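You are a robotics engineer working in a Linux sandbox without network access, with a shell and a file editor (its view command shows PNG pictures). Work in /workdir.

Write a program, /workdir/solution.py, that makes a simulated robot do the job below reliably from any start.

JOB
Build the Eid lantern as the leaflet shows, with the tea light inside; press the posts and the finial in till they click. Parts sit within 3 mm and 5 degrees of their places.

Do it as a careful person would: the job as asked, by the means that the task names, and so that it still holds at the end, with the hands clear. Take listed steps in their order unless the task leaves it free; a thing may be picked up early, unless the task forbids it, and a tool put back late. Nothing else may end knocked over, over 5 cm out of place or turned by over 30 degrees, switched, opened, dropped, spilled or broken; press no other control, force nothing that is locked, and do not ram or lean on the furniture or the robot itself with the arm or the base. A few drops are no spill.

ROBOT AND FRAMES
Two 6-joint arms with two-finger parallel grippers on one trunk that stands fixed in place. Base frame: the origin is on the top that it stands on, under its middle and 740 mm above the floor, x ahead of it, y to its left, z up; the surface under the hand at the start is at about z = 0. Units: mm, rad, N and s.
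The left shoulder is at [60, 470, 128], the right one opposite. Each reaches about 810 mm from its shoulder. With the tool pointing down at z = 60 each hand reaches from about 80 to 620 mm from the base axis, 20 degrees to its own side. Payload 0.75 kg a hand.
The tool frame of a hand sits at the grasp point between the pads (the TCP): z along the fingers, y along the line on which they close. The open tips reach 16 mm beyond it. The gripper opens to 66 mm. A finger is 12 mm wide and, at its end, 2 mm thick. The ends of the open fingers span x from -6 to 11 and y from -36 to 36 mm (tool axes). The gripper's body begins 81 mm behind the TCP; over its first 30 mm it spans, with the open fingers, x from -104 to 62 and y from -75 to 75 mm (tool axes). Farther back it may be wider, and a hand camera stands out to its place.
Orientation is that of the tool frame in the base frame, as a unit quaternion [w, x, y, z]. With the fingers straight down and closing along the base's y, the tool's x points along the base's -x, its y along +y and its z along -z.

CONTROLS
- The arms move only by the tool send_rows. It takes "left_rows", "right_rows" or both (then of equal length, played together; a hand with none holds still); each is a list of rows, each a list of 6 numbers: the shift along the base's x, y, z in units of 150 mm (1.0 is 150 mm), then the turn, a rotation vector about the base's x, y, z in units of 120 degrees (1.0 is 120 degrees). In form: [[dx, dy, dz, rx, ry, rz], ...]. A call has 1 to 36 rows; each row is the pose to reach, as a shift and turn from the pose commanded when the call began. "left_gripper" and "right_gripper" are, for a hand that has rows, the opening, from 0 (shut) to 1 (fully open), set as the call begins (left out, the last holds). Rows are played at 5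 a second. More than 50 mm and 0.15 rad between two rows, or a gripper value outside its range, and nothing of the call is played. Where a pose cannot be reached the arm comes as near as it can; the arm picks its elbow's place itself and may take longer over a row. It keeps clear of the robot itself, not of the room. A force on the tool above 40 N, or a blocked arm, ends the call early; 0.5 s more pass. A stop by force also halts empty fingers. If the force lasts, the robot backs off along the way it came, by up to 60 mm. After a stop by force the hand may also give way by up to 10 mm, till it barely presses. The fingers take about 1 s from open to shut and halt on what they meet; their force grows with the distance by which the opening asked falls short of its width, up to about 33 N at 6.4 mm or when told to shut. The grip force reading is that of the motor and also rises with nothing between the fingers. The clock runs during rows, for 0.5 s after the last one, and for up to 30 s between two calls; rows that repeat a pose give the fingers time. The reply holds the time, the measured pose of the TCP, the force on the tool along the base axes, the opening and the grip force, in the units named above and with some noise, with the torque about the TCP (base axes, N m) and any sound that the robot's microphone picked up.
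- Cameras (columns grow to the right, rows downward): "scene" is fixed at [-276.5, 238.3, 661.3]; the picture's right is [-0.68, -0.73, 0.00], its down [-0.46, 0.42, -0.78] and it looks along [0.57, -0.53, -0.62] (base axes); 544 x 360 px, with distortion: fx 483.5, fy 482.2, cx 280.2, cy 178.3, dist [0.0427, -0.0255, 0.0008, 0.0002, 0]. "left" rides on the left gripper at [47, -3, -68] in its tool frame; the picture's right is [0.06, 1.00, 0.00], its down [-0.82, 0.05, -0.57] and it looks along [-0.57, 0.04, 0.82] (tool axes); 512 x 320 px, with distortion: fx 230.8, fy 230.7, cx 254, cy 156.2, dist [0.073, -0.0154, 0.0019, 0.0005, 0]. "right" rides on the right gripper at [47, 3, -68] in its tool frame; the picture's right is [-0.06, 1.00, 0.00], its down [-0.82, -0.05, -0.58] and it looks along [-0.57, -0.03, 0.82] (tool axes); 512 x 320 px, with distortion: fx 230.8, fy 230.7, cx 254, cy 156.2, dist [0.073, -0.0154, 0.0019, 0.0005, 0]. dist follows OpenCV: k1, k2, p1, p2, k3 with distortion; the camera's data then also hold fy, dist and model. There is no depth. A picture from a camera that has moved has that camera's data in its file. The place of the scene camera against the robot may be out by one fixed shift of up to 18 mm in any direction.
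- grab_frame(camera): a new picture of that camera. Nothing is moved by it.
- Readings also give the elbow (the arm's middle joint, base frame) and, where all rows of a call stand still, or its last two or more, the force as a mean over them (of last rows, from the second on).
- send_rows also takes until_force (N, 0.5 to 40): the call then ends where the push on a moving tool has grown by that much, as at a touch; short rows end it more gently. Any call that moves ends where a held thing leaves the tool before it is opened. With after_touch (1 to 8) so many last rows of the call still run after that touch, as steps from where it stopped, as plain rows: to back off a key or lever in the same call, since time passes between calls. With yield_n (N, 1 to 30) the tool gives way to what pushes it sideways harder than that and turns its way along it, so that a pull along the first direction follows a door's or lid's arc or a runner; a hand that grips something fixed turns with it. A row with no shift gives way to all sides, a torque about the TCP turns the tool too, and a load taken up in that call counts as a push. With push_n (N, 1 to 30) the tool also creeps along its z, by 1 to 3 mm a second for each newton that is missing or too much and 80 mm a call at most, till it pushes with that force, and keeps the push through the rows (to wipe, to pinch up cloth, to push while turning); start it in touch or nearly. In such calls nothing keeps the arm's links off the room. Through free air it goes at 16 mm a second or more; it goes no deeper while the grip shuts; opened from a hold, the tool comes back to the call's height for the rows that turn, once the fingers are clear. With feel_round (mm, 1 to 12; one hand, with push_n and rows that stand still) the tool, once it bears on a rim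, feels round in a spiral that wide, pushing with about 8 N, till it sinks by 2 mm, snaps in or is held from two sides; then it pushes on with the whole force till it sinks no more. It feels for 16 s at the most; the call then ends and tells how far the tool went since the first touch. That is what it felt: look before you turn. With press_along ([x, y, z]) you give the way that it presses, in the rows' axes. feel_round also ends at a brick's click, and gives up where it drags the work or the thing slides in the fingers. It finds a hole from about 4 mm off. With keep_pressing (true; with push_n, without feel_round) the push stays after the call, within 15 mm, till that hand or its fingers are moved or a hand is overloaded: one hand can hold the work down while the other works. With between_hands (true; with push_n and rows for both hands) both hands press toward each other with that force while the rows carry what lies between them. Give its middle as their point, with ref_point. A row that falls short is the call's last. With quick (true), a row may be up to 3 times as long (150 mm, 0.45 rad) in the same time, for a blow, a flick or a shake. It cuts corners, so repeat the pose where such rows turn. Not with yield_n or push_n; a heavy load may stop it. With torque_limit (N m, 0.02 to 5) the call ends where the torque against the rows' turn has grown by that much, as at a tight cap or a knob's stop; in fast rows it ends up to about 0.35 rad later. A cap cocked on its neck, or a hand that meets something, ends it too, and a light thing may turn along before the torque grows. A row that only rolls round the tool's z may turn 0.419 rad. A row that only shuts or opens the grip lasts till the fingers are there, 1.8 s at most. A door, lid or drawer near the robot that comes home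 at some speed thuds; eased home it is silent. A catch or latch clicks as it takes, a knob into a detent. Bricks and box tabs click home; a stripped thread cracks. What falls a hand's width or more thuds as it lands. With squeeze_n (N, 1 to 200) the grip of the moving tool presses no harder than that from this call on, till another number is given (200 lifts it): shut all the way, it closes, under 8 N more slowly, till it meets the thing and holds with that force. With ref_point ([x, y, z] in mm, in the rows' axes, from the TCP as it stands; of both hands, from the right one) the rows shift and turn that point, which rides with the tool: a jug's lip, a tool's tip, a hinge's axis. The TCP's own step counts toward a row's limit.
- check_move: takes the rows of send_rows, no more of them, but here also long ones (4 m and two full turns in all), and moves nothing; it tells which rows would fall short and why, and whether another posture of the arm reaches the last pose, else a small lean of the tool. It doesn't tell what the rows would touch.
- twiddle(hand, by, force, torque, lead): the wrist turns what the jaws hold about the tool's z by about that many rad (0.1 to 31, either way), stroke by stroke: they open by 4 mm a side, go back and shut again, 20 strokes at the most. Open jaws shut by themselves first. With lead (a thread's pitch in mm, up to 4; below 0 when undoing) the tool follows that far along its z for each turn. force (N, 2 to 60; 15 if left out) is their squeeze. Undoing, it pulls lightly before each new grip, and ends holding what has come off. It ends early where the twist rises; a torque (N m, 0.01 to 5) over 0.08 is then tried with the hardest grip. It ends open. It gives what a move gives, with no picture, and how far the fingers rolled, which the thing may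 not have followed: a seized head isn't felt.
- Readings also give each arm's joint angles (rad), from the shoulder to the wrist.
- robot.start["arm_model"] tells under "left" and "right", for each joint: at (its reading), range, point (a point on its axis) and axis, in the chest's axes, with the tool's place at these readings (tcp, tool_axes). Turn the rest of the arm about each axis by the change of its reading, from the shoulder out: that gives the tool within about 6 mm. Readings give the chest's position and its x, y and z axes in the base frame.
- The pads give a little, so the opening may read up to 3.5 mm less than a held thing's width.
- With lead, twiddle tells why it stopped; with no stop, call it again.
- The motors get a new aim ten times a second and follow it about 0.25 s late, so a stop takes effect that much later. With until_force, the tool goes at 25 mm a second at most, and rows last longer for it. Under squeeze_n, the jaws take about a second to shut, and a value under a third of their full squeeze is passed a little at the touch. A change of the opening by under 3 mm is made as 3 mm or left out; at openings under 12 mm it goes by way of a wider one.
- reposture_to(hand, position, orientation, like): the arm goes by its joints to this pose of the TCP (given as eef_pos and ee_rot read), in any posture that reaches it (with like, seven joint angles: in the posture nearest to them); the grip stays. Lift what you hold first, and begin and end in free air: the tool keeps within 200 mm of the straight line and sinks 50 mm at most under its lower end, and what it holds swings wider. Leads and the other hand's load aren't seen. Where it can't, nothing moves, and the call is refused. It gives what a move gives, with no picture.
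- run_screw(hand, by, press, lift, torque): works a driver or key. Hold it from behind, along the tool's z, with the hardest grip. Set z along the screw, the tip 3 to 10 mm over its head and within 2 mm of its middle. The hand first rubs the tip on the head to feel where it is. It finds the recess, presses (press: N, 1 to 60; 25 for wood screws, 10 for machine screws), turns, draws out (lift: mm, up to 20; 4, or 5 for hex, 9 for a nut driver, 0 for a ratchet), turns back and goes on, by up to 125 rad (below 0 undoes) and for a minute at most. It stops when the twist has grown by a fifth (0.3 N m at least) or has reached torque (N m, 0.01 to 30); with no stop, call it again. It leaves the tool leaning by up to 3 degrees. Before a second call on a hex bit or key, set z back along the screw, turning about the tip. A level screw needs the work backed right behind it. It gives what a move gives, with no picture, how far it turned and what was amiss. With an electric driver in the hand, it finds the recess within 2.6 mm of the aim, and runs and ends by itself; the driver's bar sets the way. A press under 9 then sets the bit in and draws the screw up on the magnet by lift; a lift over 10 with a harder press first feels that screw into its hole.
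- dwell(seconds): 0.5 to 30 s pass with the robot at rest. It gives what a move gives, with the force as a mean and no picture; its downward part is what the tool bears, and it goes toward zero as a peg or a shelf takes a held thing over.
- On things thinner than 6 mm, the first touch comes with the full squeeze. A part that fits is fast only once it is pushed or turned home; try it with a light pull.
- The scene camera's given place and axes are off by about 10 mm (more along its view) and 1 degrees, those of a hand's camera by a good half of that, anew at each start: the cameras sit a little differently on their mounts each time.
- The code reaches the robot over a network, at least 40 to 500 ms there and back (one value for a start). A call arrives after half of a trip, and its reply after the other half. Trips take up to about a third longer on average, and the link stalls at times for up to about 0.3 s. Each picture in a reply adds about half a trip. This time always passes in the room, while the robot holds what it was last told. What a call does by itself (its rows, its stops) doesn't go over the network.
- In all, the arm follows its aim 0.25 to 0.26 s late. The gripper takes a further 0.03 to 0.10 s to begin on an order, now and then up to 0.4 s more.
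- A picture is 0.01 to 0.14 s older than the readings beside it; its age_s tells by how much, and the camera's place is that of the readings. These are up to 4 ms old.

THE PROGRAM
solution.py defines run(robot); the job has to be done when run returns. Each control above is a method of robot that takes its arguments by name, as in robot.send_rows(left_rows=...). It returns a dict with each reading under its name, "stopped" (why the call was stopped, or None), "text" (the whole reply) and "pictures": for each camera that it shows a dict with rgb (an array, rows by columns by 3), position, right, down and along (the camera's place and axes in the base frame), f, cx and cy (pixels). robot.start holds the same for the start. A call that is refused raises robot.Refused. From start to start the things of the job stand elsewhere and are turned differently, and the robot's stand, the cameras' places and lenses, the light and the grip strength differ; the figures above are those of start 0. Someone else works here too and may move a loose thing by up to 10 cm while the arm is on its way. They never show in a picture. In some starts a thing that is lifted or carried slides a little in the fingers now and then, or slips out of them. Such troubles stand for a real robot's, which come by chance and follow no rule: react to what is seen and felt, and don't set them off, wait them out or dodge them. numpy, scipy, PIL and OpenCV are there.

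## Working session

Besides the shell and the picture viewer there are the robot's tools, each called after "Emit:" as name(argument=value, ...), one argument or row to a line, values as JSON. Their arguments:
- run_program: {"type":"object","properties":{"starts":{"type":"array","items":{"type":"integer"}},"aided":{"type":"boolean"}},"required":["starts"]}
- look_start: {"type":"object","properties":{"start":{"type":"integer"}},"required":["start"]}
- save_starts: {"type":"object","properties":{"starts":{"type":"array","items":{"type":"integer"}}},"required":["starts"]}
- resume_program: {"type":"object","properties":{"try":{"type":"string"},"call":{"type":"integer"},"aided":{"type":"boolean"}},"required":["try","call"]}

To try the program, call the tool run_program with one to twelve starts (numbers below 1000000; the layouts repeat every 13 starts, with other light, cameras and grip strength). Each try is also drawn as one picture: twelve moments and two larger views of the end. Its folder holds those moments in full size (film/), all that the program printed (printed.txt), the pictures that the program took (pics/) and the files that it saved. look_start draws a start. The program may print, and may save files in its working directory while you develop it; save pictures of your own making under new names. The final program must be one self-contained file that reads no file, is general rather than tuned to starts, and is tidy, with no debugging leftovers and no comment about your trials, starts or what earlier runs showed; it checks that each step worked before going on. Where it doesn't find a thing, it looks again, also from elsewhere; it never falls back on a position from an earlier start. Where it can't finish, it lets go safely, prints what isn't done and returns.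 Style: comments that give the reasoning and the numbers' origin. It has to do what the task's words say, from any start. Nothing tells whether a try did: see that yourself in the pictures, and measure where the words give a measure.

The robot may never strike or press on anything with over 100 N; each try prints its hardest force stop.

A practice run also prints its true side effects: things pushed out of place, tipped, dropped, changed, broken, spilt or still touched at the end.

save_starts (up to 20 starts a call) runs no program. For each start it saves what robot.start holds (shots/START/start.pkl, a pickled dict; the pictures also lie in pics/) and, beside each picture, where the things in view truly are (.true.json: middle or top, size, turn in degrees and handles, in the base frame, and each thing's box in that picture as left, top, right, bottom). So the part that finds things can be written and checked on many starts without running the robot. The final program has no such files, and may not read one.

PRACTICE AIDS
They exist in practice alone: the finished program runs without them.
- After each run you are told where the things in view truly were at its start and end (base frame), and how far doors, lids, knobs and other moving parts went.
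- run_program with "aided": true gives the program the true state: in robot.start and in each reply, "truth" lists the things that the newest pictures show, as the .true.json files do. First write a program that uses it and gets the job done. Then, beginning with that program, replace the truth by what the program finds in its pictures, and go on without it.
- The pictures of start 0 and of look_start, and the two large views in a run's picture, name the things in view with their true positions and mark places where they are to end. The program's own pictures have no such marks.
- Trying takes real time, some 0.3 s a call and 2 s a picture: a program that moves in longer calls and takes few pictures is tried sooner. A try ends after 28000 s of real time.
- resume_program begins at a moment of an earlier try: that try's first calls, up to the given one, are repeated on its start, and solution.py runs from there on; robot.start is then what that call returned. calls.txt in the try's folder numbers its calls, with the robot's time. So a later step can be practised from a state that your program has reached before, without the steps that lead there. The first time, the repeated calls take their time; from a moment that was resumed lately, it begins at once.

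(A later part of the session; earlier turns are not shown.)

```bash
cd /workdir && cat src/e_world.py src/f_eyes.py
```

```text
# ---------------------------------------------------------------- where things are

class Thing:
    """A shape with its pose on what carries it: the table (None), another thing, or the arm."""

    def __init__(self, name, shape, slot):
        self.name, self.shape, self.slot = name, shape, slot
        self.pose, self.on = None, None

    def root(self):
        return self.on.root() if isinstance(self.on, Thing) else self


class World:
    """The things' poses and the arm's errors, with one covariance for all (an extended Kalman filter).

    Every picture so improves both, and most of all the place of a held part against its target."""

    def __init__(self, arm):
        self.arm, self.things = arm, []
        self.cov = np.diag(arm.ERROR_SPREAD ** 2)
        self.last_q = arm.q

    def add(self, name, shape):
        thing = Thing(name, shape, len(self.cov) + np.arange(6))
        self.cov = np.pad(self.cov, (0, 6))
        self.things.append(thing)
        return thing

    def put(self, thing, T, spread, on=None):
        """Start afresh with a thing."""
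        thing.pose, thing.on = T, on
        self.cov[thing.slot] = 0
        self.cov[:, thing.slot] = 0
        self.doubt(thing, spread)

    def doubt(self, thing, spread):
        """Let a thing have shifted and turned by so much: a held one in the tool's frame, any other in
        its own. If that lies on its side, its y is taken to be up, however it has rolled."""
        effect, axes = np.eye(6), thing.pose[:3, :3]
        if thing.on is self.arm:
            effect[:3, 3:] = np.cross(np.eye(3), thing.pose[:3, 3]).T
        else:
            lying = np.array([np.cross(Z, axes[:, 2]), Z, axes[:, 2]]).T
            effect[:3, :3] = effect[3:, 3:] = axes if abs(axes[2, 2]) > 0.5 else lying
        self.cov[np.ix_(thing.slot, thing.slot)] += effect * np.square(spread) @ effect.T

    def where(self, thing):
        carrier = np.eye(4) if thing.on is None else self.arm.tool() if thing.on is self.arm else self.where(thing.on)
        return carrier @ thing.pose

    def known(self, thing):
        return thing.pose is not None and (thing.on in (None, self.arm) or self.known(thing.on))

    def fit(self, picture, wanted, reach=20.0):
        """Fit the wanted things to a picture, changing nothing yet."""
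        arm = self.arm
        free = list(dict.fromkeys(list(wanted) + [t.root() for t in wanted]))
        shown = list(wanted) + [t for t in self.things if self.known(t) and t not in wanted]
        slots = np.concatenate([np.arange(len(arm.errors))] + [t.slot for t in free])
        part = {t: slice(len(arm.errors) + 6 * k, len(arm.errors) + 6 * k + 6) for k, t in enumerate(free)}
        fingers = fingers_in(picture, arm.mount, picture.opening)

        def scene(x):
            to_camera = {arm: inv(arm.mount), None: inv(arm.camera(picture, arm.errors + x[:len(arm.errors)]))}

            def place(t):
                if t not in to_camera:
                    to_camera[t] = place(t.on) @ (moved(t.pose, x[part[t]]) if t in part else t.pose)
                return to_camera[t]
            return [(picture, t.shape, place(t), t in wanted) for t in shown] + fingers

        # What the error model leaves out grows with the way that the joints have come since the last fit.
        cov = self.cov.copy()
        way = np.linalg.norm(picture.q - self.last_q)
        seat = np.arange(len(arm.errors) - 6, len(arm.errors))
        cov[seat, seat] += np.repeat([0.4, 0.08 * DEG], 3) ** 2 * min(way + 0.02, 1.5)
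        fit = Fit(scene, cov[np.ix_(slots, slots)], reach=reach)
        fit.picture, fit.slots, fit.before = picture, slots, cov
        fit.shares = {t: fit.found[i] for i, t in enumerate(wanted)}
        fit.counts = {t: fit.count[i] for i, t in enumerate(wanted)}
        fit.shows = lambda t: fit.counts[t] >= 12 and fit.shares[t] > t.shape.least_share
        return fit

    def keep(self, fit):
        """Take a fit over. What was not in it follows as far as its errors go together with those that were."""
        inner = fit.before[np.ix_(fit.slots, fit.slots)]
        gain = np.linalg.solve(inner, fit.before[fit.slots]).T
        change = gain @ fit.x
        cov = fit.before - gain @ (inner - fit.cov) @ gain.T
        self.cov, self.last_q = (cov + cov.T) / 2, fit.picture.q
        self.arm.errors = self.arm.errors + change[:len(self.arm.errors)]
        for thing in self.things:
            if thing.pose is not None:
                thing.pose = moved(thing.pose, change[thing.slot])


class Plan:
    """The table from above, put together from pictures: colour maps at any height on a 2.5 mm grid."""

    CELL = 2.5

    def __init__(self, arm, pictures, low, high, held=None):
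        self.low = np.array(low, float)
        self.xy = np.stack(np.meshgrid(*[np.arange(a, b, self.CELL) for a, b in zip(low, high)]), -1)
        self.views, self._maps = [], {}
        for picture in pictures:
            free = np.ones(picture.rgb.shape[:2], np.float32)
            in_view = [item[1:3] for item in fingers_in(picture, arm.mount, picture.opening)]
            for shape, T in in_view + ([(held.shape, inv(arm.mount) @ held.pose)] if held else []):
                for _, corners in shape.solids:
                    ends = apply(T, corners)
                    lines = np.vstack([np.linspace(a, ends, 12).reshape(-1, 3) for a in ends])
                    outline = picture.project(lines[lines[:, 2] > 6]).clip(-2000, 2000)
                    cv2.fillConvexPoly(free, cv2.convexHull(outline.astype(np.int32)), 0)
            self.views.append((picture, inv(arm.camera(picture)), cv2.erode(free, np.ones((7, 7)))))

    def colour(self, colour, z):
        """The mean likeness to a colour at height z, and where any picture shows that level."""
        if (colour, z) not in self._maps:
            total = weight = 0
            for picture, to_camera, free in self.views:
                points = apply(to_camera, np.dstack([self.xy, np.full(self.xy.shape[:2], z)]))
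                pixels = picture.project(points)
                # Steep views count most, since tall things hide least in them.
                steep = (inv(to_camera)[2, 3] - z) / np.linalg.norm(points, axis=2)
                shows = picture.sample(pixels, free) * picture.inside(pixels, 1) * (points[..., 2] > 20) * steep ** 6
                total, weight = total + shows * picture.sample(pixels, picture.map(colour)), weight + shows
            self._maps[colour, z] = (total / np.maximum(weight, 1e-6)).astype(np.float32), weight > 0.01
        return self._maps[colour, z]

    def sweep(self, shape, floor=0.0, allowed=True, most=3):
        """The best places for a shape by its colour patches, as (score up to 1, place), the best first."""
        reach = max(np.abs(points[:, :2]).max() for _, points, _ in shape.patches) * 1.45
        half = int(reach / self.CELL) + 1
        yaws = np.linspace(0, shape.repeats, int(shape.repeats * min(reach, 130) / 8) + 1, endpoint=False)
        best, best_yaw = np.full(self.xy.shape[:2], -9.0), np.zeros(self.xy.shape[:2])
        for yaw in yaws:
            score = 0
            for colour, points, weight in shape.patches:
                like, seen = self.colour(colour, points[0, 2] + floor)
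                cells = np.round(apply(turn(Z * yaw), points)[:, :2] / self.CELL).astype(int) + half
                kernel = np.zeros((2 * half + 1,) * 2, np.float32)
                np.add.at(kernel, (cells[:, 1], cells[:, 0]), weight / len(cells))
                # What no picture shows neither speaks for a place nor against it.
                score = score + cv2.filter2D(np.where(seen, like, np.float32(0.3)), -1, kernel)
            best_yaw, best = np.where(score > best, yaw, best_yaw), np.maximum(best, score)
        best = np.where(allowed, best / sum(max(weight, 0) for _, _, weight in shape.patches), -9)
        places = []
        for _ in range(most):
            cell = np.unravel_index(best.argmax(), best.shape)
            places.append((best[cell], flat(*self.xy[cell], best_yaw[cell], floor)))
            best[np.linalg.norm(self.xy - self.xy[cell], axis=2) < 30] = -9
        return places


# ---------------------------------------------------------------- finding things and getting about

def spread(shifts, degrees):
    return np.r_[shifts, np.array(degrees) * DEG]


def raised(T, height):
    return shift(z=height) @ T


def backed(T, height):
    """Raised within the plane between the fingers, so that a rolled hand passes what lies between them."""
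    up = Z - T[2, 1] * T[:3, 1]
    return shift(*up * height / up[2]) @ T


class Bench:
    """The right arm at the table: what it knows of the things, how it finds them, and how it gets about."""

    AREA = ((20, -680), (640, 200))
    # (x, y, z, heading, lean): together these show the whole area from above.
    VIEWS = [(300, -400, 280, 0, -20), (150, -220, 280, 0, -20), (270, -220, 280, 0, -20),
             (380, -220, 270, 0, -15), (290, -100, 260, 60, -10)]
    MORE_VIEWS = [(220, -330, 290, 90, -15), (330, -300, 280, -90, -15), (300, -540, 270, 0, -15),
                  (200, -60, 260, 90, -5), (400, -120, 240, 30, 0)]
    TRUNK_RADIUS = 45
    ON_TABLE = spread([15, 15, 0.05], [0.01, 0.01, 6])

    def __init__(self, robot):
        self.robot, self.arm = robot, Arm(robot, "right")
        self.world = world = World(self.arm)
        self.base, self.rack = world.add("base", BASE), world.add("rack", RACK)
        self.posts = [world.add("post", POST) for _ in RACK_POSTS]
        self.panels = [world.add("panel", PANELS["green"]) for _ in RACK_PANELS]
        self.tea_light, self.roof = world.add("tea light", TEA_LIGHT), world.add("roof", ROOF)
        self.finial, self.board = world.add("finial", FINIAL), world.add("board", BOARD)
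        # How far off a sweep may leave each of them. The small ones may be on the board or half on it.
        self.sweep_spread = {self.base: self.ON_TABLE, self.rack: self.ON_TABLE, self.board: self.ON_TABLE,
                             self.tea_light: spread([4, 4, 5], [1.5, 1.5, 0.01]),
                             self.roof: spread([5, 5, 5], [5, 5, 5]), self.finial: spread([4, 5, 4], [1, 15, 12])}
        self.leaflet, self.base_yaw, self.held, self.homes, self.seats = np.zeros((0, 3)), 0.0, None, {}, {}
        # The robot's own trunk, and this arm's column on its foot plate.
        column = [circle(75, z) for z in range(0, 200, 20)] + [circle(r, 20, 48) for r in (80, 100)]
        self.body = np.vstack([np.vstack(column) + self.arm.shoulder * (1, 1, 0)]
                              + [circle(self.TRUNK_RADIUS, z) for z in range(0, 200, 20)])

    # ---- finding

    def survey(self):
        arm, world = self.arm, self.world
        other = Arm(self.robot, "left")
        other.follow(other.arc_to(other.joints_for(shift(300, 420, 250) @ aimed(0))), 66)
        pictures = []
        for view in self.VIEWS:
            arm.follow(arm.arc_to(arm.joints_for(self.view_pose(*view))), 66)
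            arm.wake()
            pictures.append(arm.look())
        arm.gains = table_gains([picture.rgb for picture in pictures])
        for picture in pictures:
            picture.rgb *= arm.gains.astype(np.float32)
        arm.mount, share = find_mount(pictures[1:3], arm.nominal_mount)
        if share < 0.5:
            raise Trouble("the hand's camera does not show the fingers")
        # Till the base has taught the arm's errors, pictures do not fit together, so each is swept alone.
        if not any(self.find(self.base, [pictures[k]]) for k in (2, 3, 1, 0, 4)):
            self.search(self.base)
        for picture in sorted(pictures, key=lambda p: np.linalg.norm(p.q - world.last_q))[1:]:
            self.study(picture, self.base)
        self.find_leaflet(pictures)
        for post, T in zip(self.posts, RACK_POSTS):
            world.put(post, T, spread([0.3, 0.3, 0.1], [0.3, 0.3, 1]), self.rack)
        for panel, T in zip(self.panels, RACK_PANELS):
            world.put(panel, T, spread([0.5, 0.5, 0.1], [2, 0.1, 0.5]), self.rack)
        for thing in (self.rack, self.roof, self.tea_light, self.finial):
            if not self.find(thing, pictures):
                self.search(thing)
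        self.find(self.board, pictures)
        self.read_colours(pictures)

    @staticmethod
    def view_pose(x, y, z, heading, lean):
        return shift(x, y, z) @ aimed(heading * DEG, lean * DEG)

    def find_leaflet(self, pictures):
        """The leaflet is the only wide white thing. It leans back by 20 degrees from its foot, 265 mm high."""
        plan = Plan(self.arm, pictures, (380, -620), (720, 200))
        white = cv2.blur((plan.colour("white", 0)[0] > 0.15).astype(np.float32), (20, 20)) > 0.45
        foot = np.array([plan.xy[row, line.argmax()] for row, line in enumerate(white) if line.sum() > 20])
        if len(foot) > 20:
            # Its straight foot is taken from the middle of the rows, where nothing stands before it.
            slope = np.median((foot[20:, 0] - foot[:-20, 0]) / (foot[20:, 1] - foot[:-20, 1]))
            x = np.median(foot[:, 0] - slope * foot[:, 1])
            ends = foot[np.abs(x + slope * foot[:, 1] - foot[:, 0]) < 20, 1]
            self.leaflet = np.array([(x + slope * y + 0.364 * z, y, z) for z in range(0, 280, 20)
                                     for y in np.arange(ends.min() - 30, ends.max() + 40, 20)]).reshape(-1, 3)

    def read_colours(self, pictures):
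        """The two panels whose faces show the most purple against green are the purple ones."""
        face = np.array([(x, 0, z) for x in np.linspace(-33, 33, 12) for z in np.linspace(25, 92, 12)])
        purple = np.zeros(len(self.panels))
        for k, panel in enumerate(self.panels):
            seen = []
            for picture in pictures:
                to_camera = inv(self.arm.camera(picture))
                points = apply(to_camera @ self.world.where(panel), face)
                pixels = picture.project(points)
                shows = picture.inside(pixels) & (points[:, 2] > 20)
                for other in self.panels[:k] + self.panels[k + 1:]:
                    back = inv(to_camera @ self.world.where(other))
                    shows &= ~other.shape.hides(back[:3, 3], apply(back, points), 3)
                seen.append([picture.sample(pixels[None], picture.map(c))[0] @ shows for c in ("purple", "green")])
            amounts = np.sum(seen, 0)
            purple[k] = (amounts[0] + 1) / (amounts.sum() + 2)
        for rank, k in enumerate(np.argsort(-purple)):
            colour = "purple" if rank < 2 else "green"
            self.panels[k].name, self.panels[k].shape = colour + " panel", PANELS[colour]

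    def find(self, thing, pictures, on_top=False):
        """Sweep the pictures for a loose thing's colours, and try the best places by its edges.
        It is sought on the table and the board, or with `on_top` on the rack, the base and the like."""
        world, thing.pose, thing.on = self.world, None, None
        plan = Plan(self.arm, pictures, *self.AREA, self.held)
        allowed = np.linalg.norm(plan.xy, axis=2) > self.TRUNK_RADIUS + 10
        if len(self.leaflet):
            foot = self.leaflet[self.leaflet[:, 2] == 0]
            allowed &= plan.xy[..., 0] < np.interp(plan.xy[..., 1], foot[:, 1], foot[:, 0], np.inf, np.inf)
        for other in (self.base, self.rack) + (() if thing is self.board else (self.roof, self.tea_light)):
            if other.on is None and world.known(other) and not on_top:
                own = (plan.xy - other.pose[:2, 3]) @ other.pose[:2, :2]
                allowed &= (np.abs(own) > other.shape.corners[:, :2].max(0) + 3).any(2)
        floor = BASE_TOP if on_top else 0 if self.sweep_spread[thing] is self.ON_TABLE else BOARD_TOP / 2
        # Under its roof, the base is found by way of that.
        mark, on_thing = (self.roof, self.roof.pose) if self.roof.on is thing else (thing, np.eye(4))
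        for score, place in plan.sweep(mark.shape, floor + on_thing[2, 3], allowed):
            if score < 0.1:
                break
            tries = []
            for rest in [mark.shape.rest] + mark.shape.mixups:
                T = place @ rest @ inv(on_thing)
                if thing is self.base:
                    # Of the square's four turns, the one nearest to the last keeps what is built on it in place.
                    T = T @ turn(Z * 90 * DEG * np.round(wrap(self.base_yaw - yaw_of(T)) / (90 * DEG)))
                world.put(thing, T, self.sweep_spread[thing])
                fits = [f for f in (world.fit(p, self.with_load(thing), 10) for p in pictures) if f.shows(mark)]
                # From afar they look much alike, so a mix-up has to fit better by a tenth.
                merit = sum(f.shares[mark] - 0.1 * bool(tries) for f in fits)
                tries.append((merit, T, sorted(fits, key=lambda f: -f.shares[mark] * f.counts[mark])))
            _, thing.pose, fits = max(tries, key=lambda t: t[0])
            if fits:
                world.keep(fits[0])
                for fit in fits[1:3]:
                    self.study(fit.picture, thing)
                return True
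        thing.pose = None
        return False

    def search(self, thing):
        """Look for a loose thing: a small one first from here, then any from high up, beginning over and
        round where it was."""
        if thing not in self.sweep_spread:
            raise Gone(f"the {thing.name} has fallen, and the hand can take it only standing")
        views = self.VIEWS + self.MORE_VIEWS
        if thing.pose is not None:
            x, y = self.world.where(thing)[:2, 3]
            heading = np.arctan2(y - self.arm.shoulder[1], x - self.arm.shoulder[0]) / DEG
            views = sorted(views, key=lambda v: np.hypot(v[0] + 30 - x, v[1] - y))
            views[2:2] = [(x + dx, y + dy, 250, heading, -10) for dx, dy, _ in circle(120, 0, 6)]
        if self.base.pose is not None:
            self.base_yaw = yaw_of(self.base.pose)
        small = self.sweep_spread[thing] is not self.ON_TABLE
        if small and self.find(thing, [self.arm.look()]):
            return
        self.rise(240 - self.arm.tool()[2, 3])
        thing.pose, thing.on = None, None
        pictures = []
        for view in views:
            try:
                self.travel(self.reachable(self.view_pose(*view)), None if self.held else 66)
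            except Trouble:
                continue
            pictures.append(self.arm.look())
            if self.find(thing, pictures[-2:]):
                return
        if not (small and any(self.find(thing, [picture], True) for picture in pictures)):
            raise Gone(f"the {thing.name} is nowhere to be seen")

    def with_load(self, *things):
        """These things with all that stands on them or that they stand on."""
        return [t for t in self.world.things if t.root() in [thing.root() for thing in things]]

    def study(self, picture, *needed):
        """Learn from a picture about the needed things. Returns those of them that it does not show;
        one that is hidden counts as shown by two things that stand on it."""
        wanted = self.with_load(*needed)
        while wanted:
            fit = self.world.fit(picture, wanted)
            wrong = [t for t in wanted if fit.counts[t] >= 12 and not fit.shows(t)]
            if not wrong:
                self.world.keep(fit)
                shown = [t for t in wanted if fit.shows(t)]
                return [t for t in needed if t not in shown and sum(s.on is t for s in shown) < 2]
            wanted.remove(min(wrong, key=fit.shares.get))
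        return list(needed)

    # ---- getting about

    def obstacles(self, ignore=()):
        things = [t for t in self.world.things if self.world.known(t) and t is not self.held and t not in ignore]
        return np.vstack([self.leaflet, self.body] + [apply(self.world.where(t), t.shape.cloud()) for t in things])

    def clearance(self, T, obstacles, opening=None, load=True):
        """The room between the obstacles and the hand at T, with its fingers and what it holds."""
        opening = self.arm.opening if opening is None else opening
        parts = [(HAND, np.eye(4))] + [(finger, shift(y=side * opening / 2)) for side, finger in FINGERS]
        if self.held and load:
            parts.append((self.held.shape, self.held.pose))
        near = apply(inv(T), obstacles[np.linalg.norm(obstacles - T[:3, 3], axis=1) < 300])
        if apply(T, HAND.corners)[:, 2].min() < BOARD_TOP + 4:
            return -99
        return min(shape.distance(apply(inv(U), near)) for shape, U in parts)

    def reachable(self, T):
        """T, leant away from the shoulder as little as the arm needs, about the foot of what it holds."""
        pivot = (T @ self.held.pose if self.held else T)[:3, 3]
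        axis = unit(np.cross(pivot - self.arm.shoulder, Z))
        for lean in np.arange(0, 46, 3) * DEG:
            leant = shift(*pivot) @ turn(axis * lean) @ shift(*-pivot) @ T
            if self.arm.joints_for(raised(leant, 5)) is not None:
                return leant
        return T

    def rise(self, height):
        """Straight up by so much, or by as much of it as the arm can."""
        for h in np.arange(height, 0, -10):
            path = self.arm.line_to(self.reachable(raised(self.arm.tool(), h)))
            if path:
                self.arm.follow(path)
                self.arm.wake()
                return

    def route(self, T, level, speed):
        """The joints along a way to T: straight up to a height, over in an arc, and straight down."""
        arm = self.arm
        up, down = (self.reachable(raised(U, level - U[2, 3])) if level > U[2, 3] + 10 else None
                    for U in (arm.tool(), T))
        path = [arm.q] if up is None else arm.line_to(up, speed * 0.7)
        over = None if path is None else arm.joints_for(T if down is None else down, path[-1])
        if over is None:
            return None
        last = [] if down is None else arm.line_to(T, speed * 0.7, over)
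        return None if last is None else path[up is None:] + arm.arc_to(over, speed, path[-1]) + last

    def travel(self, T, opening=None):
        """Go to T by the lowest route that passes 15 mm clear of everything, or as clear as its ends are.
        Failing that, a tighter one is taken slowly."""
        arm = self.arm
        obstacles, here = self.obstacles(), arm.tool()
        width = max(arm.opening, opening or 0)
        ends = min(self.clearance(U, obstacles, width) for U in (here, T))
        for room, speed in ((min(15, ends - 2.5), 45), (min(8, ends - 4), 20), (min(3, ends - 4), 12)):
            for level in np.arange(min(here[2, 3], T[2, 3]), 380, 25):
                path = self.route(T, level, 10)
                if path and all(self.clearance(arm.tool(q), obstacles, width) > room for q in path):
                    if not arm.follow(self.route(T, level, speed), opening):
                        raise Trouble(f"the arm was stopped on its way ({arm.stopped})")
                    return
        raise Trouble(f"there is no free way to {T[:3, 3].round()}")

    def best(self, poses, opening, obstacles, room=4, headroom=25, suits=None):
        """Which of some tool poses is the most upright and least twisted one that has room, can be
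        reached, also from above, and `suits` what is to follow; None if there is none."""
        costs = {}
        for k, T in enumerate(poses):
            q = self.arm.joints_for(T)
            if q is not None and self.arm.joints_for(raised(T, headroom)) is not None:
                costs[k] = 3 * (np.pi - tilt_of(T)) + 0.25 * abs(q[3]) + 0.25 * abs(q[5]) + 2 * (abs(q[4]) < 0.5)
        for k in sorted(costs, key=costs.get):
            if all(self.clearance(raised(poses[k], h), obstacles, opening, False) > room for h in (0, 20, 40, 60)):
                if suits is None or suits(k):
                    return k
        return None
```

```bash
cd /workdir && sed -n 1,300p src/g_job.py
```

```text
# ---------------------------------------------------------------- grips and seats

class Grip:
    """How a part is taken: its width between the pads, their opening on the way to it, a function that
    lists the tool's poses for the part's pose, and whether the pads lie on flat faces. Grips are deep, since
    a part may slide down. `views` says how far aside of those poses, and above, the camera sees how it sits."""

    def __init__(self, width, opening, poses, flats=False, views=((0, 45), (0, 85))):
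        self.width, self.opening, self.poses, self.flats, self.views = width, opening, poses, flats, views


class Seat:
    """A part's pose on another thing, the turns about its z that are as good, and the height above it
    at which a near miss leaves the part."""

    def __init__(self, on, T, turns, rim):
        self.on, self.pose, self.turns, self.rim = on, T, turns, rim


def pinch(point, heading, lean=0.0):
    """The tool's pose with its fingertips at a point."""
    return shift(*point) @ aimed(heading, lean * DEG) @ shift(*-FINGERTIP)


def post_poses(T):
    return [T @ pinch((0, 0, POST_LENGTH - 25), heading, lean) for heading in QUARTERS for lean in range(0, 25, 4)]


def panel_poses(T):
    """It leans in its slot, and the fingers will set it upright. The camera has to see its near lower corner,
    so the more the hand must lean for reach, the nearer to that edge it grips. Beyond 12 degrees the upper
    corner would be in the pads' shadow; then it grips in the middle, where a slide won't turn the panel."""
    T = flat(*T[:2, 3], yaw_of(T), T[2, 3])
    across = {lean: 22 - 0.7 * lean - PANEL_WIDTH / 2 if lean <= 12 else 0 for lean in range(0, 49, 4)}
    return [T @ turn(Z * a) @ pinch((x, 0, PANEL_HEIGHT - 20), 0, lean) for a in HALVES for lean, x in across.items()]


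def tea_light_poses(T, headings=ALL_ROUND, leans=(0,), height=RING_HEIGHT):
    """As low on its wall as the ring will let the fingertips go."""
    return [pinch(T[:3, 3] + (height + abs(lean) / 10) * Z, heading, lean) @ shift(x=1.5)
            for heading in headings for lean in leans]


def roof_poses(T):
    return [T @ pinch((0, 0, COLLAR_TOP - 16), heading, lean) for heading in QUARTERS for lean in (0, 8, 16, 24)]


def finial_poses(T, leans=(32,), ways=(np.pi,), rolls=(0, 14, -14)):
    """High on the barrel, with the tips 5 mm past its axis. It has to be stood up by a quarter turn, so
    the hand leans a third of that toward the peg, and will lean the rest the other way over the roof."""
    x, y, z = apply(T, (0, 0, 12))
    along = flat(x, y, np.arctan2(T[1, 2], T[0, 2]), z)
    return [along @ turn(X * roll * DEG) @ pinch((0, 0, 0), way, lean) @ shift(z=5)
            for way in ways for lean in leans for roll in rolls]


def crescent_poses(T, yaw):
    """For the standing finial: on the crescent's solid foot, with the pads in the plane that it is to take."""
    return [pinch(apply(T, (0, 0, 20)), yaw + a, lean) for a in HALVES for lean in range(0, 45, 4)]


POST_GRIP = Grip(16, 36, post_poses, True)
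TEA_LIGHT_GRIP = Grip(38, 62, tea_light_poses)
# A panel's height shows only from the side, and so do the posts under the roof.
PANEL_GRIP = Grip(2, 20, panel_poses, True, [(aside, 45) for aside in (-70, 70, -45, 45)])
ROOF_GRIP = Grip(28, 50, roof_poses, False, [(aside, 45) for aside in (125, -125, 90, -90)])
FINIAL_GRIP = Grip(18, 27, finial_poses)
# For fetching them out of a tight spot, any grip will do.
TEA_LIGHT_ANYHOW = Grip(38, 56, lambda T: tea_light_poses(T, leans=(0, 12, -12, 24, -24, 36)))
FINIAL_ANYHOW = Grip(18, 27, lambda T: finial_poses(T, range(-39, 40, 13), HALVES, range(-28, 29, 14)))


def squared(T, flats):
    """A thing's pose in the tool frame once the pads have shut on it: its axis lies between them,
    and with `flats` a pair of its faces lies against them."""
    axis = T[:3, 2]
    T = shift(*FINGERTIP) @ turn(np.cross(axis, unit(axis * (1, 0, 1)))) @ shift(*-FINGERTIP) @ T
    if flats:
        T = T @ turn(Z * wrap(np.arctan2(T[1, 1], T[1, 0]), 90 * DEG))
    return shift(y=-T[1, 3]) @ T


# ---------------------------------------------------------------- taking parts and putting them down

class Handling(Bench):
    JOSTLED = spread([1.5, 1.5, 0], [0, 0, 0.8])
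    # The pads keep a part in their plane to a few tenths; within it, it may sit anyhow.
    IN_GRIP = spread([1, 0.2, 1], [0.35, 1.5, 0.35])
    CREEP = spread([0.3, 0.05, 0.5], [0.05, 0.3, 0.05])
    DROPPED = spread([1.5, 1.5, 3], [3, 3, 3])
    FAST = spread([0.1] * 3, [0.1, 0.1, 0.3])
    earlier_clicks = 0

    def see(self, *things):
        """Learn from a new picture. Returns those of the things that it does not show."""
        picture = self.arm.look()
        if self.held:
            self.follow_slide(picture)
        missing = self.study(picture, *things)
        if not missing:
            return []
        for root in {thing.root() for thing in missing} - {self.held}:
            self.world.doubt(root, self.sweep_spread.get(root, self.DROPPED) * 0.6)
        return self.study(picture, *things)

    def follow_slide(self, picture):
        """The held part may have slid down in the fingers. Its long edges would hide that from a plain
        fit, so lower places are tried, and one is taken if its edges fit clearly better there."""
        part, world, up = self.held, self.world, self.arm.tool()[2, :3]
        world.doubt(part, self.CREEP)
        best, cov, fit = part.pose, world.cov.copy(), world.fit(picture, [part])
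        quality, count, kept = fit.quality[0] + 0.03, fit.counts[part], part.pose
        # A round part may also roll. One with flat faces turns only as far as its weight has a lever.
        flats = part in self.posts + self.panels
        lever = np.linalg.norm(np.cross(apply(kept, part.shape.corners.mean(0)) - FINGERTIP, up))
        play = spread([1.5, 0.15, 2.5], [0.3, 0.8 + lever / 5, 0.3]) if flats else spread([1.5, 0.3, 2.5], [1, 4, 2])
        for drop in (1, 5, 9, 13):
            world.put(part, shift(*-drop * up) @ squared(kept, flats), play, self.arm)
            fit = world.fit(picture, [part])
            if fit.quality[0] > quality and fit.counts[part] > 0.6 * count and fit.shows(part):
                best, quality = moved(part.pose, fit.x[-6:]), fit.quality[0]
        part.pose, world.cov = best, cov
        if best is not kept:
            world.doubt(part, self.IN_GRIP)

    def jostled(self, thing):
        """A thing may have slid a little since it was last seen, and panels may lean the other way."""
        self.world.doubt(thing, self.JOSTLED)
        for panel in self.panels:
            if panel.on is thing is self.rack:
                self.world.doubt(panel, spread([0.3, 0.5, 0], [2, 0, 0.3]))

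    def over(self, seat, height, a=0.0):
        return self.world.where(seat.on) @ seat.pose @ flat(0, 0, a, height)

    def way_to(self, part, grip, T, seat=None, ignore=(), coming=(), room=4):
        """Which of a grip's poses is best for a part at T; None if there is none. The hand is to reach the
        seat with it, and to be 12 mm clear of obstacles yet to come, as pressing drags the base that far."""
        obstacles, poses = self.obstacles([part, *ignore]), grip.poses(T)

        def suits(k):
            ends = [self.over(seat, seat.rim, a) @ inv(T) @ poses[k] for a in seat.turns] if seat else []
            return (all(self.best([poses[k]], grip.opening, cloud, 12) is not None for cloud in coming)
                    and (not seat or self.best(ends, grip.width, obstacles, 6, 30) is not None))
        # What it lies on is no obstacle, as the grips are made to stay just clear of that.
        under = (np.linalg.norm(obstacles[:, :2] - T[:2, 3], axis=1) < 6) & (obstacles[:, 2] < T[2, 3] + 5)
        standing = obstacles[obstacles[:, 2] > obstacles[under, 2].max(initial=0) + 1]
        return self.best(poses, grip.opening, standing, room, suits=suits)

    def take(self, part, grip, seat=None, ignore=()):
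        """Shut the fingers on a part, with a look from 60 and from 20 mm above."""
        arm, world, root = self.arm, self.world, part.root()
        # A part is looked for together with what it is on. But the roof hides that, and on the roof
        # the finial hardly shows from above, gold on gold.
        under = part if part is self.roof else part.on or part
        sought = (under,) if under is self.roof else (under, part)
        for _ in range(4):
            # Where room is scarce, less will do; last of all a fingertip may graze an edge.
            ways = (self.way_to(part, grip, world.where(part), seat, ignore, room=room) for room in (4, 1.5, -1))
            k = next((k for k in ways if k is not None), None)
            if k is None:
                raise Trouble(f"the hand finds no way to take the {part.name}")

            def above(height):
                return self.reachable(backed(grip.poses(world.where(part))[k], height))
            self.travel(above(60), grip.opening)
            self.jostled(root)
            for height in (20, 7):
                missing, idle = self.see(*sought), arm.force[2]
                if missing or not arm.straight(above(height)):
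                    break
            if under in missing:
                self.search(root)
                continue
            if root is not self.base:
                self.homes[part] = Seat(part.on, part.pose, HALVES, RACK_DEPTH)
            if missing:
                raise Lost(f"the {part.name} is not where it was")
            if arm.force[2] > idle + 7 or not arm.funnel(FINGERTIP, apply(above(0), FINGERTIP), 3.5):
                arm.relax()
            arm.grip(0)
            # The pads give, so the opening reads up to 3.5 mm short; on nothing they read 0.
            if max(grip.width - 4.5, 0.4) < arm.opening < grip.width + 2:
                world.put(part, squared(inv(arm.tool()) @ world.where(part), grip.flats), self.IN_GRIP, arm)
                self.held = part
                return
            arm.grip(grip.opening)
        raise Trouble(f"the {part.name} could not be gripped")

    def pick(self, part, grip, seat=None, ignore=()):
        """Take a part and lift it till it is clear of everything."""
        self.take(part, grip, seat, ignore)
        T = self.world.where(part)
        around = apply(inv(T), self.obstacles())
        lift = next(h for h in range(22, 400, 10) if part.shape.distance(around - h * T[2, :3]) > 6)
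        self.arm.straight(self.reachable(raised(self.arm.tool(), lift)), 10, free=False)

    def let_go(self, T, on, opening, play):
        """Open and rise. The part is then thought to be at T on what carries it, give or take `play`."""
        if self.arm.opening < opening - 3:
            self.arm.relax()
            self.arm.grip(opening)
        self.world.put(self.held, T, play, on)
        self.held = None
        self.rise(45)
        self.jostled(self.base)

    def lay(self, T):
        """Lower the held part onto the table or the board, at T, and let go."""
        arm, part = self.arm, self.held
        self.travel(raised(T @ inv(part.pose), 25))
        self.see(part)
        arm.straight(raised(T @ inv(part.pose), 8), 10)
        arm.funnel(part.pose[:3, 3], T[:3, 3] - 3 * Z)
        self.let_go(T, None, arm.opening + 11, self.sweep_spread[part] * (1, 1, 0.1, 1, 1, 1))

    def put_back(self):
        """Return the held part to where it was taken from."""
        part, home = self.held, self.homes[self.held]
        if home.on is None:
            self.lay(home.pose)
        else:
            self.enter(home, 20, 2, 3)
            self.let_go(home.pose, home.on, self.arm.opening + 15, self.DROPPED / 2)

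    def on_board(self, spot, margin):
        if not self.world.known(self.board):
            return False
        return (np.abs(apply(inv(self.board.pose), (*spot, 0))[:2]) < BOARD.corners[:, :2].max(0) - margin).all()

    def free_spot(self, grip, ignore, coming):
        """The nearest pose in which to lay the held part so that there will be ample room to take it by `grip`."""
        arm, part, obstacles = self.arm, self.held, self.obstacles()
        here, radius = self.world.where(part)[:2, 3], np.abs(part.shape.corners).max() + 15
        standing = obstacles[obstacles[:, 2] > BOARD_TOP + 1]
        # If it sits rolled in the fingers, it is laid down rolled, to keep the hand off the table.
        rests = [part.shape.rest @ turn(Z * roll * DEG) for roll in sorted(range(-90, 91, 10), key=abs)]
        rest = next((T for T in rests if self.clearance(T @ inv(part.pose), obstacles[:0]) > 0), rests[0])
        spots = [np.array([x, y]) for x in range(130, 520, 25) for y in range(-600, -80, 25)]
        spots = [spot for spot in spots if 220 < np.linalg.norm(arm.shoulder[:2] - spot) < 490]
        for room, spot in itertools.product((12, 5), sorted(spots, key=lambda p: np.linalg.norm(p - here))):
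            # It has to be the bare table, or the bare board well within its edges.
            near = obstacles[np.linalg.norm(obstacles[:, :2] - spot, axis=1) < radius, 2]
            if len(near) and not (near.max() < BOARD_TOP + 1 and self.on_board(spot, radius - 10)):
                continue
            inward = np.arctan2(*(arm.shoulder[:2] - spot)[::-1])
            lies = [flat(*spot, inward + a, near.max(initial=0)) @ rest for a in ALL_ROUND[::2]]

            def suits(k):
                return self.way_to(part, grip, lies[k], None, ignore, coming, room) is not None
            # A round part suits in all its turns or in none.
            if part.shape.repeats or suits(0):
                k = self.best([T @ inv(part.pose) for T in lies], grip.opening, standing, suits=suits)
                if k is not None:
                    return lies[k]
        raise Trouble(f"there is no free spot for the {part.name}")

    def hover(self, seat, a, looks):
        """Bring the held part over its seat by way of some (sideways, height) looks. Returns what they miss."""
        for n, (y, height) in enumerate(looks):
            T = self.over(seat, seat.rim + height, a) @ inv(self.held.pose)
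            if y:
                views = [T @ shift(abs(y) / 4, y * share) for share in (1, 0.8, 0.6)]
                self.travel(next((U for U in views if self.arm.joints_for(U) is not None), self.reachable(views[0])))
            elif n:
                self.arm.straight(T, 10)
            else:
                self.travel(T)
            if not n:
                self.jostled(seat.on.root())
            missing = self.see(seat.on, self.held)
            if missing:
                return missing
        if y:
            self.travel(self.over(seat, seat.rim + 25, a) @ inv(self.held.pose))
            self.arm.straight(self.over(seat, seat.rim + 10, a) @ inv(self.held.pose), 10)
        return []

    def enter(self, seat, opening, goal, newtons, looks=((0, 22), (0, 9)), ignore=()):
        """Lower the held part to `goal` mm above its seat and press with so many newtons; with none, it has
        to get there freely. It is in once a picture shows it clearly below the rim, or the fingertips down
        on the rim; else it is tried again, also a little aside. Returns the turn that was used."""
        arm, world, part = self.arm, self.world, self.held
        low = part.shape.corners[:, 2].min()
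        # How far the pictures may be out: a panel is seen edge-on, and the finial is small and round.
        unsure = (4, 0.3) if part in self.panels else (1.2, 1.2) if part is self.finial else (0.6, 0.6)
        for aside in np.array([(0, 0), (0, 0), (0.4, 1), (-0.4, -1), (1, -0.4), (-1, 0.4), (0, 0)]) * unsure:
            ends = [self.over(seat, seat.rim, a) @ inv(part.pose) for a in seat.turns]
            k = self.best(ends, opening, self.obstacles(ignore), 2.5)
            if k is None:
                raise Trouble(f"the hand finds no way to bring the {part.name} to its place")
            missing = self.hover(seat, seat.turns[k], looks)
            if seat.on in missing:
                self.search(seat.on.root())
            if missing:
                continue
            tip = apply(part.pose, (0, 0, low))
            for height, give in ((seat.rim + 1.5, 6), (goal, 2.5)):
```

```bash
cd /workdir && sed -n 300,600p src/g_job.py
```

```text
            for height, give in ((seat.rim + 1.5, 6), (goal, 2.5)):
                freely = arm.funnel(tip, apply(self.over(seat, height + low), (*aside, 0)), 2.5, give)
            if newtons:
                arm.push(tip, newtons)
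            world.doubt(part, self.IN_GRIP)
            self.jostled(seat.on.root())
            self.see(part) if part is self.roof else self.see(seat.on, part)
            height, tips = apply(inv(self.over(seat, 0)) @ arm.tool(), [part.pose[:3, 3], FINGERTIP])[:, 2]
            if (newtons or freely) and (height < max(seat.rim - 3.5, (seat.rim + goal) / 2) or tips < seat.rim + 1.5):
                return seat.turns[k]
            arm.relax()
            arm.straight(raised(arm.tool(), max(seat.rim - height, 0) + 15), 10, free=False)
        raise Trouble(f"the {part.name} does not go into its place")

    def click(self, seat):
        """Press the held part ever harder till the microphone hears it click, and let go. Returns whether it did.
        The force is taken off slowly, since a jerk can pop the part out again."""
        arm, part = self.arm, self.held
        place = inv(self.world.where(seat.on)) @ self.world.where(part)
        for newtons in range(12, 31, 4):
            if arm.clicks <= self.earlier_clicks:
                arm.push(part.pose[:3, 3], newtons)
        arm.relax(10)
        arm.grip(36)
        clicked = arm.clicks > self.earlier_clicks
        self.let_go(seat.pose if clicked else place, seat.on, 36, self.FAST if clicked else self.DROPPED / 2)
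        return clicked

    def way_to_shove(self, part):
        """The tool's pose and its step for pushing a part toward more room with the shut fingertips, or None."""
        arm, T = self.arm, self.world.where(part)
        corners, obstacles = apply(T, part.shape.corners), self.obstacles([part])
        floor = corners[:, 2].min()
        middle = np.r_[(corners.min(0) + corners.max(0))[:2] / 2, floor + 5]
        standing = obstacles[obstacles[:, 2] > floor + 3]

        def room(p):
            """Tall things count as nearer, and so do the ends of the arm's reach and of the area."""
            away = np.linalg.norm(standing[:, :2] - p[:2], axis=1) - 0.6 * np.minimum(standing[:, 2] - floor, 120)
            return min(away.min(), 480 - np.linalg.norm((p - arm.shoulder)[:2]), *(p[:2] - self.AREA[0] - 40))
        shoves = []
        for way in (about_z(a)[:, 0] for a in ALL_ROUND):
            free = itertools.takewhile(lambda s: part.shape.distance(apply(inv(T), standing - way * s)) > -1.5,
                                       range(10, 81, 10))
            shoves += [(room(middle + way * s), s, way) for s in list(free)[-1:] if s >= 30]
        tilts = [(lean, 0) for lean in (0, 20, -20, 38, -38)] + [(0, roll) for roll in (20, -20, 42, -42)]
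        hands = [aimed(a, lean * DEG, roll * DEG) @ shift(*-FINGERTIP) for a in ALL_ROUND[::2] for lean, roll in tilts]
        for _, length, way in sorted(shoves, key=lambda shove: -shove[0]):
            behind = ((middle - corners) @ way).max() + 12
            starts = [shift(*middle - way * behind) @ hand for hand in hands]

            def suits(k):
                stops = [shift(*way * s) @ starts[k] for s in np.linspace(0, length + 12, 9)]
                return all(arm.joints_for(U) is not None and self.clearance(U, standing, 0) > 1 for U in stops)
            k = self.best(starts, 0, standing, 1, suits=suits)
            if k is not None:
                return starts[k], way * (length + 12)
        return None

    def shove(self, part):
        """Push a small part out of a place where the hand can't take it, and find it again."""
        arm, way = self.arm, self.way_to_shove(part)
        if way:
            start, step = way
            self.travel(raised(start, 35), 0)
            middle, before = part.shape.corners.mean(0), part.pose
            self.see(part)
            start = shift(*apply(part.pose, middle) - apply(before, middle)) @ start
            arm.straight(raised(start, 7))
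            arm.funnel(FINGERTIP, apply(start, FINGERTIP), 3.5)
            arm.straight(shift(*step) @ start, 10, free=False)
            self.rise(45)
        self.search(part)

    def visit(self, part, grip):
        """Whether one of a grip's views shows a part. If they miss what it stands on, too, that is sought first."""
        missing = []
        for _ in range(2):
            if part.on in missing:
                self.search(part.root())
            for aside, height in grip.views:
                views = [self.reachable(raised(T, height) @ shift(y=aside)) for T in grip.poses(self.world.where(part))]
                k = self.best(views, self.arm.opening, self.obstacles(), headroom=0)
                if k is not None:
                    self.travel(views[k])
                    missing = self.see(part.on, part)
                    if not missing:
                        return True
        return False

    def seated(self, part):
        """Whether a part was last seen within 2.5 mm and 3 degrees of its seat."""
        off = inv(self.seats[part].pose) @ part.pose
        return part.on is self.seats[part].on and np.linalg.norm(off[:3, 3]) < 2.5 and tilt_of(off) < 3 * DEG

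    def sits(self, part, grip):
        if not self.visit(part, grip):
            raise Lost(f"the {part.name} is not seen in its place")
        return self.seated(part)

    def recover(self, part, grip):
        """Find a lost part. Near its slot in the rack or near its seat, it may have dropped into that."""
        last, self.held = self.world.where(part)[:2, 3], None
        self.world.put(part, self.world.where(part), self.DROPPED)
        self.rise(45)
        for seat in (self.homes.get(part), self.seats[part]):
            if seat and seat.on and np.linalg.norm(self.over(seat, 0)[:2, 3] - last) < 40:
                self.world.put(part, seat.pose, self.DROPPED, seat.on)
                if self.visit(part, grip):
                    return
        self.search(part)


# ---------------------------------------------------------------- the job

class Job(Handling):
    def __init__(self, robot):
        super().__init__(robot)
        self.to_do = self.posts + [self.tea_light] + self.panels + [self.roof, self.finial]

    def plan(self):
        """Every part's seat, in the leaflet's order.

        The hand will stand the finial up pointing square to the green panels, and its wrist can't do
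        that along the line from the shoulder. So the purple panels are to face more nearly that way."""
        x, y, _ = abs(apply(inv(self.base.pose), self.arm.shoulder))
        purple = 0.0 if y > x else 90 * DEG
        self.seats = {post: Seat(self.base, socket, QUARTERS, PEG_LENGTH) for post, socket in zip(self.posts, SOCKETS)}
        self.seats[self.tea_light] = Seat(self.base, shift(z=BASE_TOP), QUARTERS, RING_HEIGHT)
        panels = sorted(self.panels, key=lambda panel: panel.shape is not PANELS["purple"])
        for panel, side in zip(panels, purple + QUARTERS[[0, 2, 1, 3]]):
            self.seats[panel] = Seat(self.base, turn(Z * side) @ shift(y=42, z=BASE_TOP), HALVES, POST_LENGTH)
        self.seats[self.roof] = Seat(self.base, shift(z=POST_TOP - EAVE_DEPTH), QUARTERS, EAVE_DEPTH)
        self.seats[self.finial] = Seat(self.roof, flat(0, 0, purple + 90 * DEG, COLLAR_TOP), HALVES, FINIAL_PEG)

    @property
    def crescent_grip(self):
        return Grip(3, 28, lambda T: crescent_poses(T, yaw_of(self.over(self.seats[self.finial], 0))), True,
                    [(aside, 45) for aside in (95, -95, 70, -70)])

    def free(self, part):
        """Move a small part aside if the hand won't be able to take it once the earlier parts are in."""
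        grip, anyhow = (FINIAL_GRIP, FINIAL_ANYHOW) if part is self.finial else (TEA_LIGHT_GRIP, TEA_LIGHT_ANYHOW)
        order = list(self.seats)
        earlier = [t for t in order[:order.index(part)] if t.root() is not self.base]
        coming = [apply(self.over(self.seats[t], 0), t.shape.cloud()) for t in earlier]
        if self.way_to(part, grip, self.world.where(part), None, earlier, coming) is None:
            self.pick(part, anyhow)
            self.lay(self.free_spot(grip, earlier, coming))
        return True

    def set_post(self, post):
        seat = self.seats[post]
        if self.seated(post):
            self.take(post, POST_GRIP)
        else:
            self.pick(post, POST_GRIP, seat)
            self.enter(seat, 36, 5, 8)
        return self.click(seat)

    def set_tea_light(self, light):
        """Square to the base, the hand's body passes between the posts."""
        seat = self.seats[light]
        square_on = Grip(38, 52, lambda T: tea_light_poses(T, yaw_of(self.base.pose) + QUARTERS, height=9))
        if not self.seated(light):
            if light.on is self.base:
                self.pick(light, square_on, ignore=self.posts)
            else:
                self.free(light)
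                self.pick(light, TEA_LIGHT_GRIP)
            # It is round, so it is counted as turned the way that the hand holds it.
            light.pose = light.pose @ turn(Z * -yaw_of(aimed(0) @ light.pose))
            self.enter(seat, 44, 0.5, 3, ignore=self.posts + [self.base])
            self.let_go(seat.pose, self.base, 45, spread([1, 1, 2], [3, 3, 0.01]))
        return self.sits(light, square_on)

    def set_panel(self, panel):
        arm, world, seat = self.arm, self.world, self.seats[panel]
        if not self.seated(panel):
            self.pick(panel, PANEL_GRIP, seat)
            a = self.enter(seat, 2, POST_LENGTH - 14, 0)
            # It goes down till it stands, or till the fingers are about to meet a post.
            posts = np.vstack([apply(world.where(post), POST.cloud()) for post in self.posts])
            lowest = next(h for h in range(0, 200, 2)
                          if self.clearance(self.over(seat, h, a) @ inv(panel.pose), posts, load=False) > 1)
            arm.funnel(panel.pose[:3, 3], self.over(seat, lowest + 1)[:3, 3], 15, 6)
            self.let_go(seat.pose, self.base, 16, spread([0.3, 0.3, 3], [0.2, 0.2, 0.2]))
        return self.sits(panel, PANEL_GRIP)

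    def set_roof(self, roof):
        """The roof hides the lantern from the hand's camera, so that is looked at from both sides."""
        seat = self.seats[roof]
        if not self.seated(roof):
            self.pick(roof, ROOF_GRIP, seat)
            self.enter(seat, 50, 0, 4, ((110, 35), (-110, 35)))
            self.let_go(seat.pose, self.base, 44, spread([1.5, 1.5, 2.5], [2, 2, 1.5]))
        return self.sits(roof, ROOF_GRIP)

    def set_finial(self, finial):
        """The grip that stands it up holds it from the side, where the wrist gives way under a press.
        So it is only stood in its hole. Then flat pads on the crescent turn it true, and press it from above."""
        seat, world = self.seats[finial], self.world
        if finial.on is None:
            self.free(finial)
            roughly = Seat(seat.on, seat.pose, np.add.outer(HALVES, np.arange(-30, 31, 15) * DEG).ravel(), seat.rim)
            self.pick(finial, FINIAL_GRIP, roughly)
            world.doubt(finial, spread([0, 0, 0], [4, 1, 2]))
            a = self.enter(roughly, 20, 3, 3)
            self.let_go(seat.pose @ flat(0, 0, a, 1), seat.on, 36, spread([0.3, 0.3, 1], [1.5, 1.5, 4]))
        if not self.visit(finial, self.crescent_grip):
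            raise Lost("the finial does not stand in its hole")
        self.take(finial, self.crescent_grip)
        return self.click(seat) and self.sits(finial, self.crescent_grip)

    def do(self, step, part, grip):
        """Repeat a step till it works. A part that is lost on the way is found again. After any other trouble
        a held part is put back, to be taken afresh, and a small one that lies badly is pushed elsewhere."""
        self.earlier_clicks, troubles, last = self.arm.clicks, 0, None
        for _ in range(12):
            try:
                if isinstance(last, Lost):
                    self.recover(part, grip)
                elif self.held:
                    self.put_back()
                elif last and part in (self.tea_light, self.finial) and part.on is None:
                    self.shove(part)
                last = None
                if step(part):
                    return
            except Lost as loss:
                last = loss
            except Trouble as trouble:
                last, troubles = trouble, troubles + 1
                if troubles == 6:
                    raise
        raise Trouble(f"the {part.name} does not stay in its place")

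    def make_room(self):
        """Where this fails, it is tried again when the part's turn has come."""
        for part, grip in ((self.tea_light, TEA_LIGHT_GRIP), (self.finial, FINIAL_GRIP)):
            with contextlib.suppress(Trouble):
                self.do(self.free, part, grip)

    def assemble(self):
        steps = {POST: (self.set_post, POST_GRIP), TEA_LIGHT: (self.set_tea_light, TEA_LIGHT_GRIP),
                 ROOF: (self.set_roof, ROOF_GRIP), FINIAL: (self.set_finial, self.crescent_grip)}
        for part in [part for part in self.seats if part in self.to_do]:
            step, grip = steps.get(part.shape, (self.set_panel, PANEL_GRIP))
            self.do(step, part, grip)
            self.to_do.remove(part)

    def withdraw(self):
        """Take the hand away. What it still holds is put back, or else lowered till something bears it."""
        arm = self.arm
            if self.held:
                self.put_back()
        with contextlib.suppress(Trouble, Lost):
            if arm.holding:
                arm.funnel(FINGERTIP, apply(arm.tool(), FINGERTIP) * (1, 1, 0))
                arm.relax()
                arm.grip(arm.opening + 15)
        self.held = None
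        with contextlib.suppress(Trouble):
            self.rise(80)


def run(robot):
    job = Job(robot)
    try:
        job.survey()
        job.plan()
        job.make_room()
        job.assemble()
        print("The lantern is built.")
    except Exception as trouble:  # whatever it was, the hand must not be left holding or pressing
        print(f"Stopped: {trouble}. Not in place: {', '.join(part.name for part in job.to_do)}.")
    job.withdraw()
```

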